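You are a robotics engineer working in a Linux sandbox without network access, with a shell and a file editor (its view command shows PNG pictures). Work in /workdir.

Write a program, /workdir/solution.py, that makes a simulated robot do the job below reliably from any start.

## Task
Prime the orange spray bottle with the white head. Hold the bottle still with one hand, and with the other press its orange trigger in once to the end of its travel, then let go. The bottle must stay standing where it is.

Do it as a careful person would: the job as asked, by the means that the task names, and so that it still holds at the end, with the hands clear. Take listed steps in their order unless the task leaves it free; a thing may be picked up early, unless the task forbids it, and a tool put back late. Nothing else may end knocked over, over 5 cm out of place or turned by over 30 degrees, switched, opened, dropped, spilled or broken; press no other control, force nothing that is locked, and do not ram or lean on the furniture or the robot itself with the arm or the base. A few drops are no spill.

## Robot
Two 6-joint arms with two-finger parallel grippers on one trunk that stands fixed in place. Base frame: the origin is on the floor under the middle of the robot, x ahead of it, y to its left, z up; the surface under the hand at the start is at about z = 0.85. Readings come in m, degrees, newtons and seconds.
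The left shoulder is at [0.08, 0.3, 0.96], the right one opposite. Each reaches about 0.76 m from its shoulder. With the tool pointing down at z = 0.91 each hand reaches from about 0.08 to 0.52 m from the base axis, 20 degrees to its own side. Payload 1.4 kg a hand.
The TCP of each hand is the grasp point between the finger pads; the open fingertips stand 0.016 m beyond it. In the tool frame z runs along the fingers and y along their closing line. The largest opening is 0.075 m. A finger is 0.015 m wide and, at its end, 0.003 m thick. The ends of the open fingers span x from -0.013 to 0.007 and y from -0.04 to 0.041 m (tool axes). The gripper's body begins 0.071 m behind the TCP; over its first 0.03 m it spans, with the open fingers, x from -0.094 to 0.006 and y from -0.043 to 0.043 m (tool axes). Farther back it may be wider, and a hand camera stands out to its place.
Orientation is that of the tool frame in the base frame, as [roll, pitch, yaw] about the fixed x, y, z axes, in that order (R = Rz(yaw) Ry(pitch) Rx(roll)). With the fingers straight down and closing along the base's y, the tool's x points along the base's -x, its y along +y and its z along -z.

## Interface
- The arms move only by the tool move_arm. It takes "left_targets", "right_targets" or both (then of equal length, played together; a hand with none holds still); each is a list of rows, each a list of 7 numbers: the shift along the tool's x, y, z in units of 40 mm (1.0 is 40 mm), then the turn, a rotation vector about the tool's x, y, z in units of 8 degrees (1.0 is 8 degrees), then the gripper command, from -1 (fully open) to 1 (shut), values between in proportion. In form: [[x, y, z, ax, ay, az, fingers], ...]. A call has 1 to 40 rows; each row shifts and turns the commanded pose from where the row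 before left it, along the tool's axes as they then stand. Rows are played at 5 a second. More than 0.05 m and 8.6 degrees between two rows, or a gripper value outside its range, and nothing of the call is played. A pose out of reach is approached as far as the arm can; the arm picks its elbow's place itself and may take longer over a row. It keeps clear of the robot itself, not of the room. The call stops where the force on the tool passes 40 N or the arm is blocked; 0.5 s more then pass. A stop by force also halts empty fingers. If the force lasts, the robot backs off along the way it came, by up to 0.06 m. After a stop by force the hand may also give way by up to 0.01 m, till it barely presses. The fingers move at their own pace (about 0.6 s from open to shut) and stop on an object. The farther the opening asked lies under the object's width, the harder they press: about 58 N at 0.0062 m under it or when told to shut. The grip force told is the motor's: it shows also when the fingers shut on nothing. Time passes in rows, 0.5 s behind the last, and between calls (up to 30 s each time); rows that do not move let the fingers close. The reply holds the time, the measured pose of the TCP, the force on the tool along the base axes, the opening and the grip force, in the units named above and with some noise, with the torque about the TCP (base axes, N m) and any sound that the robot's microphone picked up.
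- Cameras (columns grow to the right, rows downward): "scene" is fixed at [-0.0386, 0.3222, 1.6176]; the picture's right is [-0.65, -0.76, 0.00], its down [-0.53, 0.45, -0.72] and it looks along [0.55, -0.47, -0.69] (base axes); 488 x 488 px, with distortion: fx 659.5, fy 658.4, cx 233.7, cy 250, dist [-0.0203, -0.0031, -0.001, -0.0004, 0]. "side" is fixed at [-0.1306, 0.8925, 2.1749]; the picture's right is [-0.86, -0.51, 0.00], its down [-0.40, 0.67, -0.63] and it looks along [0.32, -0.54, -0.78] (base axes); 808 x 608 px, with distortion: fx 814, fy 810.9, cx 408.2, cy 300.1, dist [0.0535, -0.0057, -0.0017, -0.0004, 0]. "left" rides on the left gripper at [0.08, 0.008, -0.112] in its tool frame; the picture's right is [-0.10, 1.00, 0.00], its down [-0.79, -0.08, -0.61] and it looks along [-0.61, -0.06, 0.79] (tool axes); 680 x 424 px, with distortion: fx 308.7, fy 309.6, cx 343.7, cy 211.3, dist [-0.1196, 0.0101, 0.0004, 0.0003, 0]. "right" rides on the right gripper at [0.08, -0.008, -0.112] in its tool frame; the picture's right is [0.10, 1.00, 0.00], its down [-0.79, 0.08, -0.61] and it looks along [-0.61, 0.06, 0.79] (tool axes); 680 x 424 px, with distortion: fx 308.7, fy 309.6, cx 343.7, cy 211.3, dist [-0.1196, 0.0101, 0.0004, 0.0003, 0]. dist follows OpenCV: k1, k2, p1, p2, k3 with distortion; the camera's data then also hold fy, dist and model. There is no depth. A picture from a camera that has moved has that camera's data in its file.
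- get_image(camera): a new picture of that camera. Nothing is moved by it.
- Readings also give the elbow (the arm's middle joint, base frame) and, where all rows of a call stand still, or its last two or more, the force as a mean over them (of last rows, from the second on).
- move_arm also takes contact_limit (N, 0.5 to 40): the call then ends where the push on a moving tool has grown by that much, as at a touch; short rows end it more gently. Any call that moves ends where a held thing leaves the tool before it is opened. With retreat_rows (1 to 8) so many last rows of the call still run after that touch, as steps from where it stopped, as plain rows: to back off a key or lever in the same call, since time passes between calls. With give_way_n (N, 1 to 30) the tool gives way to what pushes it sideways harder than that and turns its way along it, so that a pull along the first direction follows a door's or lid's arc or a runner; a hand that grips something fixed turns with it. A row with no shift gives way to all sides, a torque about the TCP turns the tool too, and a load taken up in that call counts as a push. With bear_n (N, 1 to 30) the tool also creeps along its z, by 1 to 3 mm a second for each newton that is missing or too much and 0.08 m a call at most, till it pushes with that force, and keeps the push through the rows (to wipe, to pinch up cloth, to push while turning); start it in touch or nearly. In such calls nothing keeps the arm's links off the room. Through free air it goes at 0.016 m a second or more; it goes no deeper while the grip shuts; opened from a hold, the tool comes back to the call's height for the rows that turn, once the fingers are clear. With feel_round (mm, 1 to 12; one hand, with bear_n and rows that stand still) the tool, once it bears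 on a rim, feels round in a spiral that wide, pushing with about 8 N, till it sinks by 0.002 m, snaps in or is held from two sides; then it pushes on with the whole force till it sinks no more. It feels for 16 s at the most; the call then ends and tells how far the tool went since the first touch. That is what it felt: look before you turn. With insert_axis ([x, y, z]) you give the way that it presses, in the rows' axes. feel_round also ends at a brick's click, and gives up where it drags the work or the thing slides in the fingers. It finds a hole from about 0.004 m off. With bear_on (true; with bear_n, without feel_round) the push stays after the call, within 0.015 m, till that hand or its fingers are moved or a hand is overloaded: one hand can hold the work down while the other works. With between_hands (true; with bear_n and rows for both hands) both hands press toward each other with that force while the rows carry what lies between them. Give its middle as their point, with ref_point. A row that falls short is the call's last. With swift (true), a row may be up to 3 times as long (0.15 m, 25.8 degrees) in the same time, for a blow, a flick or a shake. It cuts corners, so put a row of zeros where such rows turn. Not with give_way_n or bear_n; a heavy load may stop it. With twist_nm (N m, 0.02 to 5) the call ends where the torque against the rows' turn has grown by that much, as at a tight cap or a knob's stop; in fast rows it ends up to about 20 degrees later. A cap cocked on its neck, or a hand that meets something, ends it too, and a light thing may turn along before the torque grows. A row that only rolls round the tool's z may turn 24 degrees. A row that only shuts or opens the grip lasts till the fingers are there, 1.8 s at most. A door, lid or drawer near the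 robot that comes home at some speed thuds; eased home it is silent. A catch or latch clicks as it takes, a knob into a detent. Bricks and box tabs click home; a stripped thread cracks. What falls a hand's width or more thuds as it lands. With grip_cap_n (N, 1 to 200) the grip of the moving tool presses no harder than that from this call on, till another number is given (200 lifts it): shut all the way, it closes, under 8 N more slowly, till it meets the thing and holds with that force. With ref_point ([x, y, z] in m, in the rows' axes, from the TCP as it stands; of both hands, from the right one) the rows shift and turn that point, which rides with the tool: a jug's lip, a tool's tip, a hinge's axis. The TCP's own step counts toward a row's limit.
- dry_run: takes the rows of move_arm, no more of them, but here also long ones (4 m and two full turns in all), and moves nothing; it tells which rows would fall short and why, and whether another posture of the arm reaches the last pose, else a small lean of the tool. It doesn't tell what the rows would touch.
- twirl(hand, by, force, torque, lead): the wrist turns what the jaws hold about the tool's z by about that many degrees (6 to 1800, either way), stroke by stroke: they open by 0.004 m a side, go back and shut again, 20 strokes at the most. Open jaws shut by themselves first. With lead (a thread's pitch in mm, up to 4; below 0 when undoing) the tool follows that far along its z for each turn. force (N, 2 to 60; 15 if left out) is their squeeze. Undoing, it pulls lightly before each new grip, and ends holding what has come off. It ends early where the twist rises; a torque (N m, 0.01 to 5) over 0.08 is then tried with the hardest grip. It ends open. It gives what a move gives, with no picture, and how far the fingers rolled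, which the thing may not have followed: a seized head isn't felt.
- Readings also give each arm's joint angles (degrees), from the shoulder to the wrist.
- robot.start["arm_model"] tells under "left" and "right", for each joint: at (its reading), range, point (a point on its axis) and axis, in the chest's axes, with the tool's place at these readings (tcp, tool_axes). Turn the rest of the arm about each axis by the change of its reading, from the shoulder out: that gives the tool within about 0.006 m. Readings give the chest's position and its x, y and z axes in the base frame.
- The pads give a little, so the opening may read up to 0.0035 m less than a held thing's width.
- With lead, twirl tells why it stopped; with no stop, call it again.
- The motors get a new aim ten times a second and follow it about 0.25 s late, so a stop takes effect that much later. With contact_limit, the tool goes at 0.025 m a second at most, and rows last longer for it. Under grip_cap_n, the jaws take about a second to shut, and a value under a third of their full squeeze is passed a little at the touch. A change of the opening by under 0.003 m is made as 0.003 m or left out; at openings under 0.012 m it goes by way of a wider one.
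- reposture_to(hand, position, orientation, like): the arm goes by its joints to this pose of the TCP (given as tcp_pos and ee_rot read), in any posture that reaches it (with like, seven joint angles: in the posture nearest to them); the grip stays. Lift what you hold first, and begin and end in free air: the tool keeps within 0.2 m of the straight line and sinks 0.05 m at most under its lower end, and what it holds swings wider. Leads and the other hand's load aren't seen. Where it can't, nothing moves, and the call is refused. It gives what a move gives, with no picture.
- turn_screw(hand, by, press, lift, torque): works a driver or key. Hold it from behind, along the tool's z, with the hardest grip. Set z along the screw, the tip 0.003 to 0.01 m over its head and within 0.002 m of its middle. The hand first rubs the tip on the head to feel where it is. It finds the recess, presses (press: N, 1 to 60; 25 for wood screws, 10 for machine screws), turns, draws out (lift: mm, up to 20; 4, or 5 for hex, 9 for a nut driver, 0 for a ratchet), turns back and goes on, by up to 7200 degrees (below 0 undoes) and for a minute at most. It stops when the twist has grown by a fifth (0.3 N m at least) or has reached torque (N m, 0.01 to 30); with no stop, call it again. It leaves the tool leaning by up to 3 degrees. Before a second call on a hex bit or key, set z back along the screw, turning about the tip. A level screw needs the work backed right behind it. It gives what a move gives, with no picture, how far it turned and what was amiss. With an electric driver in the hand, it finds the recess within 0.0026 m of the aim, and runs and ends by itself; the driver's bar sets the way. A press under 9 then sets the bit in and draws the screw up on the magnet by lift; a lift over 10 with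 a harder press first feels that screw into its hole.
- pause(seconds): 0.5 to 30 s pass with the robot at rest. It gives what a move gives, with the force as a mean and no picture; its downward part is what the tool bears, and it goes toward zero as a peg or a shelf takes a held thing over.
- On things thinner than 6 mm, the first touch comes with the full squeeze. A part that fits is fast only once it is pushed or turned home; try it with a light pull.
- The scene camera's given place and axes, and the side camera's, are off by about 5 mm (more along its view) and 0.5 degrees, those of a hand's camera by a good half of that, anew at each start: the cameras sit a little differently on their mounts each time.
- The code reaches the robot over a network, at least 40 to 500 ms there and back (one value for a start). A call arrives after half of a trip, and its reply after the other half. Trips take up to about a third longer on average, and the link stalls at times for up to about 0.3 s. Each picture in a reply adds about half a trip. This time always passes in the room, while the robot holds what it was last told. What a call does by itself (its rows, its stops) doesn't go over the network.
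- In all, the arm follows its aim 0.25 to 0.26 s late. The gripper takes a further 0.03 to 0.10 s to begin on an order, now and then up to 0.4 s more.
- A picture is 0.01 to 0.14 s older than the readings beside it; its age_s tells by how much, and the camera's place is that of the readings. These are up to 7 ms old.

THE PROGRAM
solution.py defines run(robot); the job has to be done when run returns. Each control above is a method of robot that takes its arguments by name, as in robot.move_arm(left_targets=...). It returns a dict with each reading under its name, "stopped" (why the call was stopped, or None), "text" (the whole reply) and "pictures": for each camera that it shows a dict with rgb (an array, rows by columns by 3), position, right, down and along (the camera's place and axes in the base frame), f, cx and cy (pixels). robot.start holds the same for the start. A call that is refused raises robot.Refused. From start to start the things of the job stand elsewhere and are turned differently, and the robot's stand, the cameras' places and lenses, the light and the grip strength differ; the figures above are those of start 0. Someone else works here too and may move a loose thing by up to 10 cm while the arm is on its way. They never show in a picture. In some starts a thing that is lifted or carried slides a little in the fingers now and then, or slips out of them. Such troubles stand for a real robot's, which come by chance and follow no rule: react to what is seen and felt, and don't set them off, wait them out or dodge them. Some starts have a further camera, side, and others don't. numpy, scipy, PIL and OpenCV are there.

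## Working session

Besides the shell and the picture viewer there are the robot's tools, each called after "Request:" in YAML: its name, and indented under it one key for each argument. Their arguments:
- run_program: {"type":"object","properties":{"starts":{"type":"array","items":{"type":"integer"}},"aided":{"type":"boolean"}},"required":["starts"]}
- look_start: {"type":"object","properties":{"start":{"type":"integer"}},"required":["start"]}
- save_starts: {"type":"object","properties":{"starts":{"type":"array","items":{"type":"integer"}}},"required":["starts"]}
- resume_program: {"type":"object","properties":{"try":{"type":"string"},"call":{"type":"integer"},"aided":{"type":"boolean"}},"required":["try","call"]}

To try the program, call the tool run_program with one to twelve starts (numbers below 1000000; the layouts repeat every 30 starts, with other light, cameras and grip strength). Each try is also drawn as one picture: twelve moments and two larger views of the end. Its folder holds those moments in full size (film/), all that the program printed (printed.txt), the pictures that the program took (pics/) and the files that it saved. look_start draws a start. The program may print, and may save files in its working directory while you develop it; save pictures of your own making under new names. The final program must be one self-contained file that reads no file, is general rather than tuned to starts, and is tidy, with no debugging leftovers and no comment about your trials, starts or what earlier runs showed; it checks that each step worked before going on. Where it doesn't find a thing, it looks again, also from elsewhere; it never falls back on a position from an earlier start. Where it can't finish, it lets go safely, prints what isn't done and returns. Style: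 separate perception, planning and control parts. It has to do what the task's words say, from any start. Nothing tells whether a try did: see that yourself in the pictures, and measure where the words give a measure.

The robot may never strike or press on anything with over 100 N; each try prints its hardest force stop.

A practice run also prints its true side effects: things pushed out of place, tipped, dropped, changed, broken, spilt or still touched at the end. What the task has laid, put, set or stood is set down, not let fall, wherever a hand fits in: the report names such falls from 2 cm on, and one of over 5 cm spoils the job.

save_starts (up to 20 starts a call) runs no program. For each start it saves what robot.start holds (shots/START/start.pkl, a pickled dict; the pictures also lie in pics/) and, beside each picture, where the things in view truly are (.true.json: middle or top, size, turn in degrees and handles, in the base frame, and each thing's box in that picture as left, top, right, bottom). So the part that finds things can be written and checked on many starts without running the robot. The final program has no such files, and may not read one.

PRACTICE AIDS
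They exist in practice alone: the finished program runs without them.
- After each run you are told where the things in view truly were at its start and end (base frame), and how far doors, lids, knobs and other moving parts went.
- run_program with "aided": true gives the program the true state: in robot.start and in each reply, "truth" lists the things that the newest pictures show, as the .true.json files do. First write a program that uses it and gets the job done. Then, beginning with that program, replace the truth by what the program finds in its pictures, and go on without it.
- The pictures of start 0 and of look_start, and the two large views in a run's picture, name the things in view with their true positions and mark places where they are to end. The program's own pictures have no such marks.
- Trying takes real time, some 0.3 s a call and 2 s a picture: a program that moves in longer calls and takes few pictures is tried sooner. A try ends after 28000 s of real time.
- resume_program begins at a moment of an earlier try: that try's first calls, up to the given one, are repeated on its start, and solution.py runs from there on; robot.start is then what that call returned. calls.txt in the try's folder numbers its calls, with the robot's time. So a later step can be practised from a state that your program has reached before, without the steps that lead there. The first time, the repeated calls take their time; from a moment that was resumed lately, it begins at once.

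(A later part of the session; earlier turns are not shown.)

```bash
cd /workdir; sed -n 850,1170p solution.py
```

```text
    def lag(self):
        """The degrees by which each joint stands short of its command."""
        commanded, reached = self.arm.joints(np.array([self.command, self.tool]))[0]
        return commanded - reached

    def slide(self, goal, step):
        """Go straight to a pose, with each joint's command leading by as much as friction holds it back."""
        path = self.arm.joints(line(self.tool, goal, step))[0]
        miss = path[-1] - self.arm.joints(self.tool)[0]
        way, running, creeping = np.sign(miss), abs(miss) > 1, abs(miss) > 0.15
        unstick = np.maximum(0.8 * self.friction, way * self.lag())
        lead = np.select([running, creeping], [way * self.friction, way * unstick], self.lag())
        self.play(self.arm.posture(path + lead)[0])
        self.friction += 0.3 * running * (np.clip(way * self.lag(), 0, 1.3) - self.friction)

    def reach(self, goal, slack, step=0.008):
        """Go to a pose, and mend what is left beyond a slack (mm along each of the tool's axes)."""
        slack = np.r_[np.broadcast_to(slack, 3), 1.2, 1.2, 1.2]
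        for gain in (1, 0.85, 0.85, 0.85, 0.85):
            mend = self.still_to_go(goal)
            mend *= gain * (abs(mend) > slack / 2)
            self.slide(self.tool @ pose(turn(mend[3:]), mend[:3] * MM), step)
            if (abs(self.still_to_go(goal)) < slack).all():
                return
        if (abs(self.still_to_go(goal)) > slack + 7).any():
            raise Setback(f"the {self.name} hand is held up")

    def shut(self, force):
        self.grip = 1.0
        self.play(rest=8, grip_cap_n=force)

    def open(self):
        for rows in (5, 8, 8):
            if self.grip > -1 or self.opening < OPEN - 3 * MM:
                self.grip = -1.0
                with suppress(Setback):
                    self.play(rest=rows)

    def withdraw(self):
        """Open and go back along the way by which the hand came in."""
        self.open()
        while self.way_back:
            station = self.way_back.pop()
            with suppress(Setback):
                self.reach(station, (4, 3, 8) if len(self.way_back) > 2 else 15, 0.012)


# --------------------------------------------------------------------------------- job

class Impossible(Exception):
    """Trying again would not help."""


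def has_moved(bottle, before):
    distance, angle = apart(bottle, before)
    return distance > 0.035 or angle > 20


class Job:
    """The steps of the job in their order, each checked, with a fresh attempt after a setback."""

    ATTEMPTS = 8
    HOLD_FORCE, SQUEEZE_FORCES = 30, (30, 45)
    HOLD_SLACK, SQUEEZE_SLACK = (3.5, 1.5, 3.5), (2.0, 1.8, 2.5)

    def __init__(self, robot):
        self.robot = robot
        self.hands = {name: Hand(robot, name) for name in HANDS}
        self.arms = {name: hand.arm for name, hand in self.hands.items()}
        self.fixed_cameras = [name for name in robot.start["pictures"] if name not in HANDS]
        self.squeezer, self.holder = self.hands.values()
        self.failed_grasps, self.failed_lookouts = [], []
        self.stand = None
        self.pressed = False

    def other(self, hand):
        return self.holder if hand is self.squeezer else self.squeezer

    # Looking

    def picture(self, camera):
        return self.robot.get_image(camera=camera)["pictures"][camera]

    def view(self, hand):
        """A new picture from a hand, with both hands marked as far as they may hide the bottle."""
        picture, other = self.picture(hand.name), self.other(hand)
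        if hand.mount_error is None:
            hand.mount_error = mount_error(picture, hand.tool, hand.opening)
        hands = [(hand.tool, hand.opening, 2 * MM)]
        if hand.seen_from is not None and other.seen_from is not None:
            hands.append((hand.bottle.frame @ inverse(other.bottle.frame) @ other.tool, other.opening, 5 * MM))
        return View(picture, hand.mount_error, hands)

    def look(self, hand):
        """Bring the hand's own idea of the bottle up to date; a setback if the bottle isn't where it was."""
        view = self.view(hand)
        if hand.seen_from is None:
            belief = search_near(view, hand.bottle.frame)
        else:
            distance, angle = apart(hand.tool, hand.seen_from)
            belief = track(view, hand.bottle.loosened(1.5 + 70 * distance + 0.1 * angle, 0.5 + 20 * distance))
        if belief is None:
            raise Lost(f"the {hand.name} hand does not see the bottle where it was")
        hand.bottle, hand.seen_from = belief, hand.tool
        return view

    def sight(self):
        """The bottle as the fixed cameras show it now; None if none does."""
        found = [search_bench(View(self.picture(camera))) for camera in self.fixed_cameras]
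        found = sorted(filter(None, found), key=lambda belief: -belief.support)
        if not found:
            return None
        distance, angle = apart(found[0].frame, found[-1].frame)
        agree = distance < 0.05 and angle < 20
        return Belief(blend(found[0].frame, found[-1].frame, 0.5 if agree else 0), found[0].doubt)

    def seek(self):
        """Look as the arms stand, then with them out of the way, then with each hand from above; None at worst."""
        belief = self.sight()
        for spread_out in (10, 35):
            if belief is None:
                self.rest_both(spread_out)
                belief = self.sight()
        for outward, hand in product((-10, -35, 10), self.hands.values()):
            if belief is None:
                with suppress(Setback):
                    self.go(hand, perch(hand.arm, outward, 55, 0.26, 0.19))
                belief = survey(self.view(hand))
        return belief

    def find_bottle(self):
        for hand in self.hands.values():
            hand.seen_from = None
        belief = self.seek()
        if belief is None:
            raise Impossible("the bottle is nowhere to be seen")
        if self.stand is not None and has_moved(belief.frame, self.stand):
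            self.failed_grasps, self.failed_lookouts = [], []
        self.stand = belief.frame
        for hand in self.hands.values():
            hand.bottle = belief

    # Moving through free air

    def surroundings(self, hand):
        """The bottle and the other arm's spheres, as this arm's readings would put them."""
        other = self.other(hand)
        centres, radii = other.arm.spheres(other.q)
        if hand.bottle is None:
            return None, (centres, radii)
        return hand.bottle.frame, (centres + neck_of(hand.bottle.frame) - neck_of(other.bottle.frame), radii)

    def path(self, hand, goal):
        path = plan_transit(hand.arm, hand.q, goal, *self.surroundings(hand))
        if path is None:
            raise Setback(f"the {hand.name} arm finds no free path")
        return path

    def go(self, hand, goal):
        if abs(goal - hand.q).max() > 3:
            hand.travel(self.path(hand, goal))

    def approach(self, hand, goal):
        """Go to joint angles near the bottle, making sure on the way that it still stands where it was seen."""
        path = self.path(hand, goal)
        near = np.argmax(hand.arm.clearances(path, *self.surroundings(hand))[:, 0] < 0.12)
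        if near > 1:
            hand.travel(path[:near])
        belief = self.sight()
        if belief is not None and has_moved(belief.frame, self.stand):
            raise Lost("the bottle has been moved")
        hand.travel(path[max(near - 1, 0):])

    def rest(self, hand, spread_out=10):
        self.go(hand, plan_rest(hand.arm, *self.surroundings(hand), spread_out))

    def rest_both(self, spread_out=10):
        for hand in (self.squeezer, self.holder):
            with suppress(Setback):
                self.rest(hand, spread_out)

    def go_to_lookout(self, hand, grasp):
        """Go where the hand sees its grasp from a safe distance, look, and give the way in from there."""
        bottle, other = self.surroundings(hand)
        way = plan_way(hand.arm, bottle, grasp, other, self.failed_lookouts)
        if way is None:
            self.failed_grasps.append(grasp.tool)
            raise Setback(f"the {hand.name} arm has no way to the bottle")
        try:
            self.approach(hand, hand.arm.joints(bottle @ way[0])[0])
            hand.seen_from = None
            self.look(hand)
        except Setback:
            self.failed_lookouts.append(way[0])
            raise
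        return way

    def choose_plan(self, earlier=None):
        """The best plan as things are known now; an earlier one stays unless it has become much worse."""
        state = self.arms, {name: hand.bottle.frame for name, hand in self.hands.items()}, self.failed_grasps
        plan = plan_grasps(*state)
        if plan is None:
            raise Impossible("the bottle stands where the two hands cannot both get at it")
        return earlier if earlier and earlier.cost(*state) < plan.cost(*state) + 0.3 else plan

    def take_posts(self):
        """Bring both hands to the lookouts of a plan that still holds after what they see there."""
        plan = self.choose_plan()
        for _ in range(3):
            self.squeezer, self.holder = self.hands[plan.squeezer], self.hands[plan.holder]
            self.rest(self.holder)
            squeeze_way = self.go_to_lookout(self.squeezer, plan.squeeze)
            hold_way = self.go_to_lookout(self.holder, plan.hold)
            self.look(self.squeezer)
            earlier, plan = plan, self.choose_plan(plan)
            if plan is earlier:
                return plan, squeeze_way, hold_way
        raise Setback("no plan holds up at a closer look")

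    # Working at the bottle

    def close_in(self, hand, way, last_stations, last_slack):
        """Go along a way and through some last poses in the bottle's frame, looking and correcting at each."""
        for station, slack in zip(way[1:] + last_stations, [7, 4, 3] + [last_slack] * len(last_stations)):
            hand.way_back.append(hand.tool)
            for bound in (1.4, 1.4, 1.7, 2.0, 2.5):
                hand.reach(hand.bottle.frame @ station, slack)
                self.look(hand)
                if (abs(hand.still_to_go(hand.bottle.frame @ station)[:3]) / slack).max() < bound:
                    break
            else:
                raise Setback(f"the {hand.name} hand does not get to its place at the bottle")

    def hold(self, grasp, way):
        self.close_in(self.holder, way, [grasp.tool], self.HOLD_SLACK)
        self.holder.shut(self.HOLD_FORCE)
        self.check_hold()
        for hand in self.hands.values():
            hand.bottle = Belief(hand.bottle.frame @ grasp.drag, hand.bottle.doubt).loosened(3, 3)

    def check_hold(self):
        if not -5 * MM < self.holder.opening - HEAD_WIDTH < 3 * MM:
            raise Setback(f"the {self.holder.name} hand has not got the bottle's head between its fingers")

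    def squeeze(self, grasp, way):
        hand = self.squeezer
        self.look(hand)
        self.close_in(hand, way, [grasp.tool @ shift(z=-back) for back in (0.028, 0.012, 0)], self.SQUEEZE_SLACK)
        self.holder.read(hand.reply)
        self.check_hold()
        self.press()

    def press(self):
        """One stroke, harder if need be, till the trigger is heard, seen or felt to be at the end of its travel."""
        hand = self.squeezer
        for force in self.SQUEEZE_FORCES:
            try:
                hand.shut(force)
            finally:
                self.pressed = hand.heard("click")
            if self.pressed:
                return
        angle = trigger_angle(self.view(hand), hand.bottle.loosened(3, 2))
        if angle is None:
            self.pressed = PRESSED_SPAN[0] < hand.opening < PRESSED_SPAN[1]
        else:
            self.pressed = angle > TRIGGER_TRAVEL - 2
        if not self.pressed:
            raise Setback("the trigger did not go in to the end of its travel")

    def attempt(self):
        self.find_bottle()
        plan, squeeze_way, hold_way = self.take_posts()
        for step, grasp, way in ((self.hold, plan.hold, hold_way), (self.squeeze, plan.squeeze, squeeze_way)):
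            try:
                step(grasp, way)
            except Setback:
                self.failed_grasps.append(grasp.tool)
                raise

    def let_go(self):
        """The trigger first, so that the bottle is held for as long as fingers are around its neck."""
        self.squeezer.withdraw()
        self.holder.withdraw()

    def prime(self):
        for _ in range(self.ATTEMPTS):
            try:
                self.attempt()
            except Setback as setback:
                print(f"Backing off: {setback}.")
            finally:
                self.let_go()
            if self.pressed:
                return
        raise Impossible("every attempt has failed")

    def finish(self):
        """Take the hands away and tell what is amiss with the bottle."""
        faults, angle = [], None
        with suppress(Lost):
            angle = trigger_angle(self.look(self.squeezer), self.squeezer.bottle)
        if angle is None or angle > 5:
            faults.append("the trigger is not seen to have sprung back")
        self.rest_both()
        belief = self.seek()
        if belief is None or has_moved(belief.frame, self.stand):
            faults.append("the bottle is not seen to stand where it stood")
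        return faults


def run(robot):
    job = Job(robot)
    try:
        job.prime()
    except Impossible as reason:
        print(f"Not done: the trigger has not been pressed, because {reason}.")
        return
    faults = job.finish()
    print(f"The trigger was pressed once, but {' and '.join(faults)}." if faults else "The bottle is primed.")
```

View /workdir/runs/021_start200000/film.png

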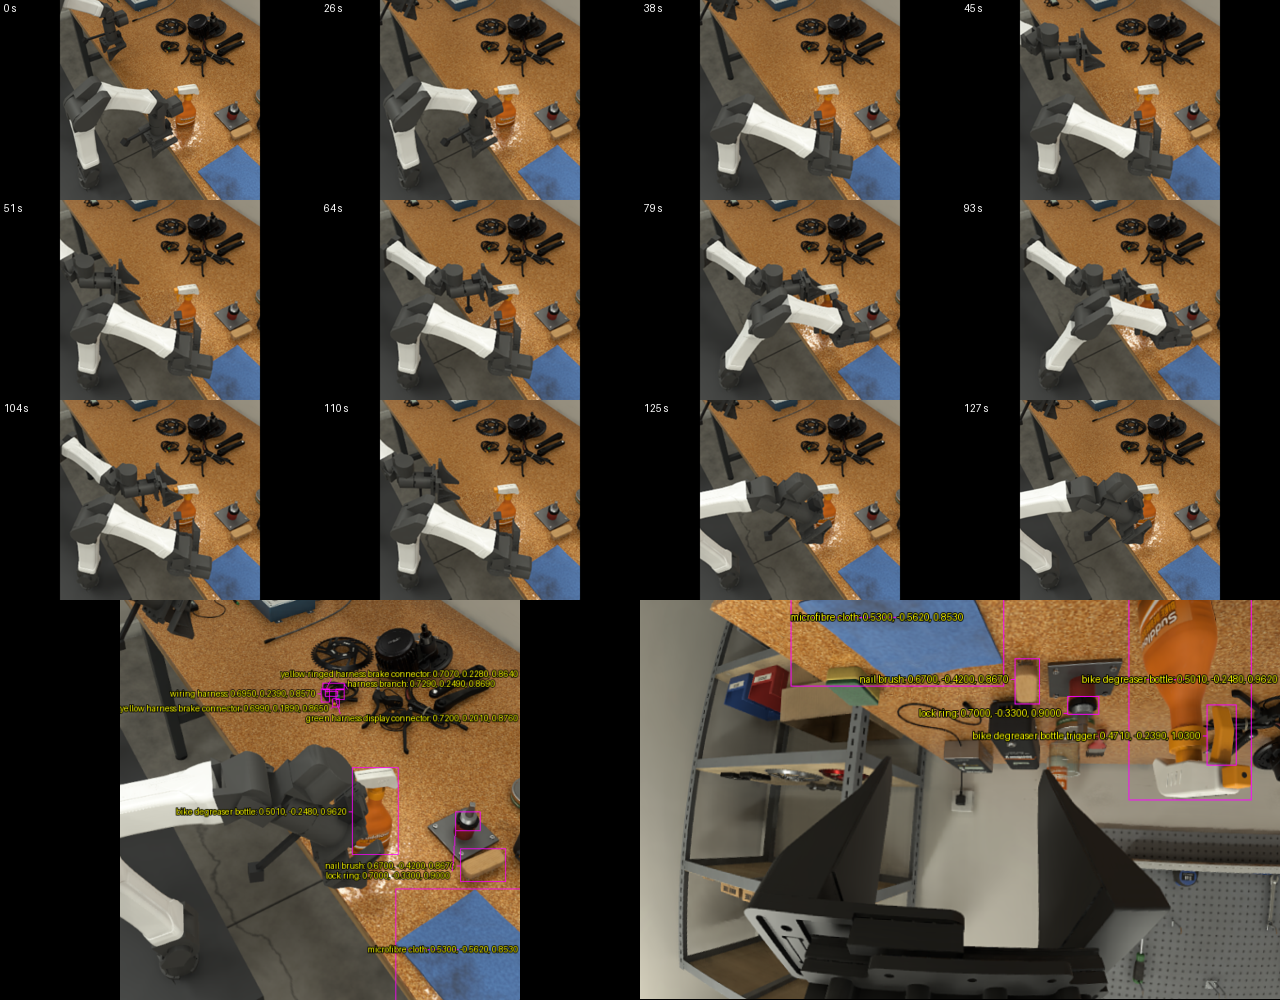

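View /workdir/runs/021_start200009/film.png

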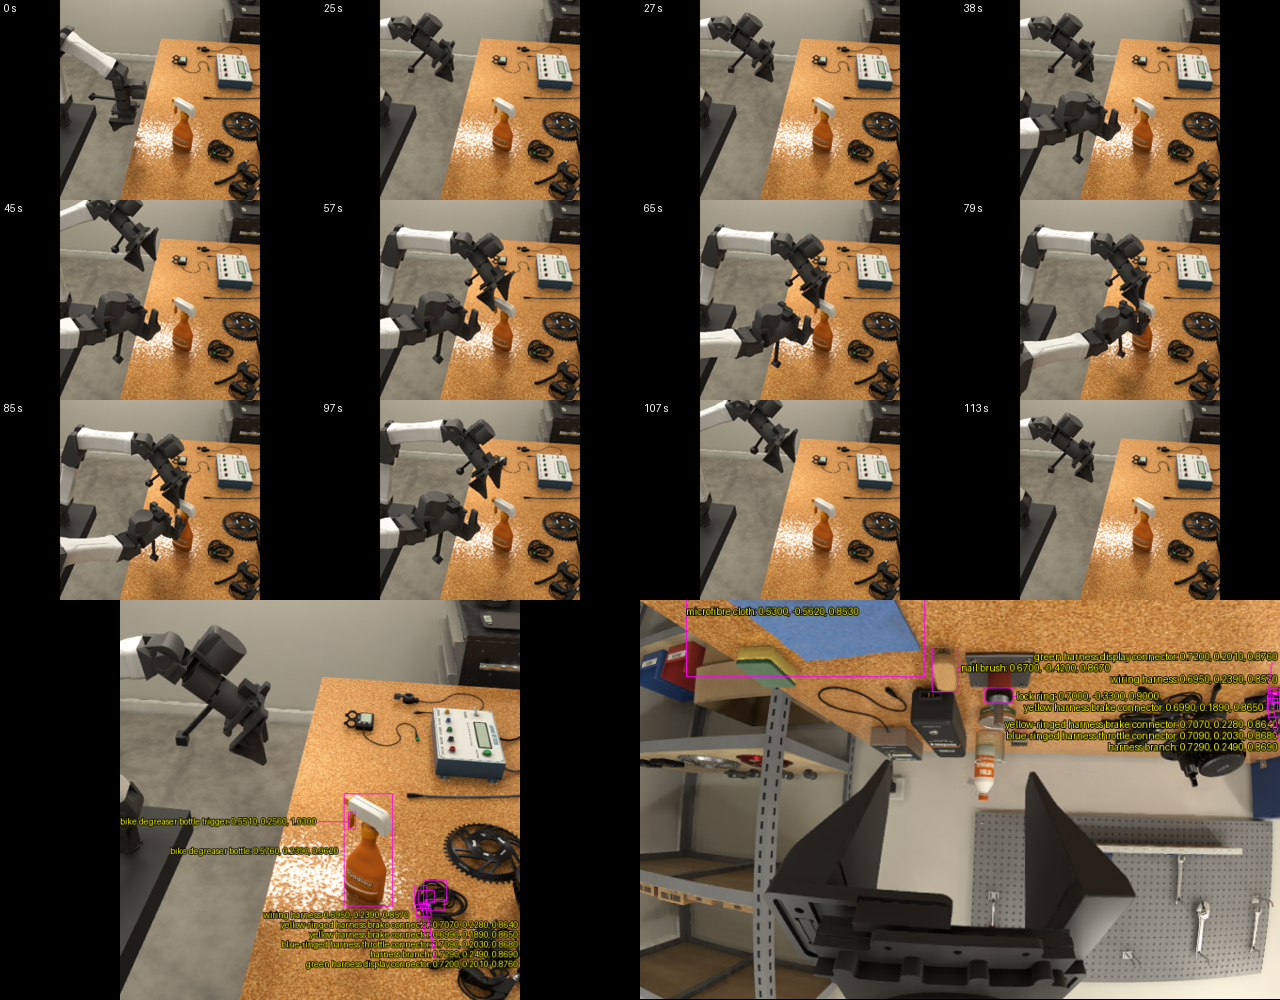

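```bash
cd /workdir; ls runs/021_start200009; tail -22 runs/021_start200009/calls.txt | cut -c1-220; echo; for d in runs/016_* runs/020_* runs/021_*; do echo "$(basename $d) clicks=$(grep -ci click $d/calls.txt) thuds=$(grep -ci thud $d/calls.txt) shuts=$(grep -c grip_cap $d/calls.txt) | $(cat $d/printed.txt | tr '\n' ' ' | cut -c1-80)"; done; grep -nE "open\(|np\.load|imread|imwrite|pickle|truth" solution.py; diff solution.py dev/old/solution_v4.py && echo unchanged
```

```text
calls.txt
film
film.png
pics
printed.txt
solution.py
34 74.3 s move_arm
35 75.3 s move_arm
36 75.5 s get_image
37 79.1 s move_arm
38 81.4 s move_arm
39 82.7 s move_arm
40 83.8 s move_arm
41 85.1 s move_arm
42 86.4 s move_arm
43 87.9 s move_arm
44 89.5 s move_arm
45 91.6 s move_arm
46 93.7 s move_arm
47 95.2 s move_arm
48 96.7 s move_arm
49 98.6 s move_arm
50 100.9 s move_arm
51 101.0 s get_image
52 107.2 s move_arm
53 110.5 s move_arm
54 110.7 s get_image
55 112.4 s get_image

016_start1020 clicks=0 thuds=0 shuts=0 | The bottle is primed. 
016_start10209 clicks=0 thuds=0 shuts=0 | The bottle is primed. 
016_start2041 clicks=0 thuds=0 shuts=0 | The bottle is primed. 
016_start3062 clicks=0 thuds=0 shuts=0 | The bottle is primed. 
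016_start4083 clicks=0 thuds=0 shuts=0 | The bottle is primed. 
016_start5104 clicks=0 thuds=0 shuts=0 | The bottle is primed. 
016_start6125 clicks=0 thuds=0 shuts=0 | The bottle is primed. 
016_start7146 clicks=0 thuds=0 shuts=0 | The bottle is primed. 
016_start8167 clicks=0 thuds=0 shuts=0 | The bottle is primed. 
016_start9188 clicks=0 thuds=0 shuts=0 | The bottle is primed. 
020_start11230 clicks=0 thuds=0 shuts=0 | The bottle is primed. 
020_start12251 clicks=0 thuds=0 shuts=0 | The bottle is primed. 
020_start13272 clicks=0 thuds=0 shuts=0 | The bottle is primed. 
020_start14293 clicks=0 thuds=0 shuts=0 | The bottle is primed. 
020_start16335 clicks=0 thuds=0 shuts=0 | The bottle is primed. 
020_start17356 clicks=0 thuds=0 shuts=0 | The bottle is primed. 
020_start18377 clicks=0 thuds=0 shuts=0 | The bottle is primed. 
020_start19398 clicks=0 thuds=0 shuts=0 | The bottle is primed. 
020_start20419 clicks=0 thuds=0 shuts=0 | The bottle is primed. 
020_start900104 clicks=0 thuds=0 shuts=0 | The bottle is primed. 
021_start200000 clicks=0 thuds=0 shuts=0 | The bottle is primed. 
021_start200002 clicks=0 thuds=0 shuts=0 | The bottle is primed. 
021_start200006 clicks=0 thuds=0 shuts=0 | The bottle is primed. 
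021_start200009 clicks=0 thuds=0 shuts=0 | The bottle is primed. 
021_start22461 clicks=0 thuds=0 shuts=0 | The bottle is primed. 
021_start24503 clicks=0 thuds=0 shuts=0 | The bottle is primed. 
021_start25524 clicks=0 thuds=0 shuts=0 | The bottle is primed. 
021_start26545 clicks=0 thuds=0 shuts=0 | The bottle is primed. 
021_start28587 clicks=0 thuds=0 shuts=0 | The bottle is primed. 
021_start29608 clicks=0 thuds=0 shuts=0 | The bottle is primed. 
882:    def open(self):
891:        self.open()
unchanged
```

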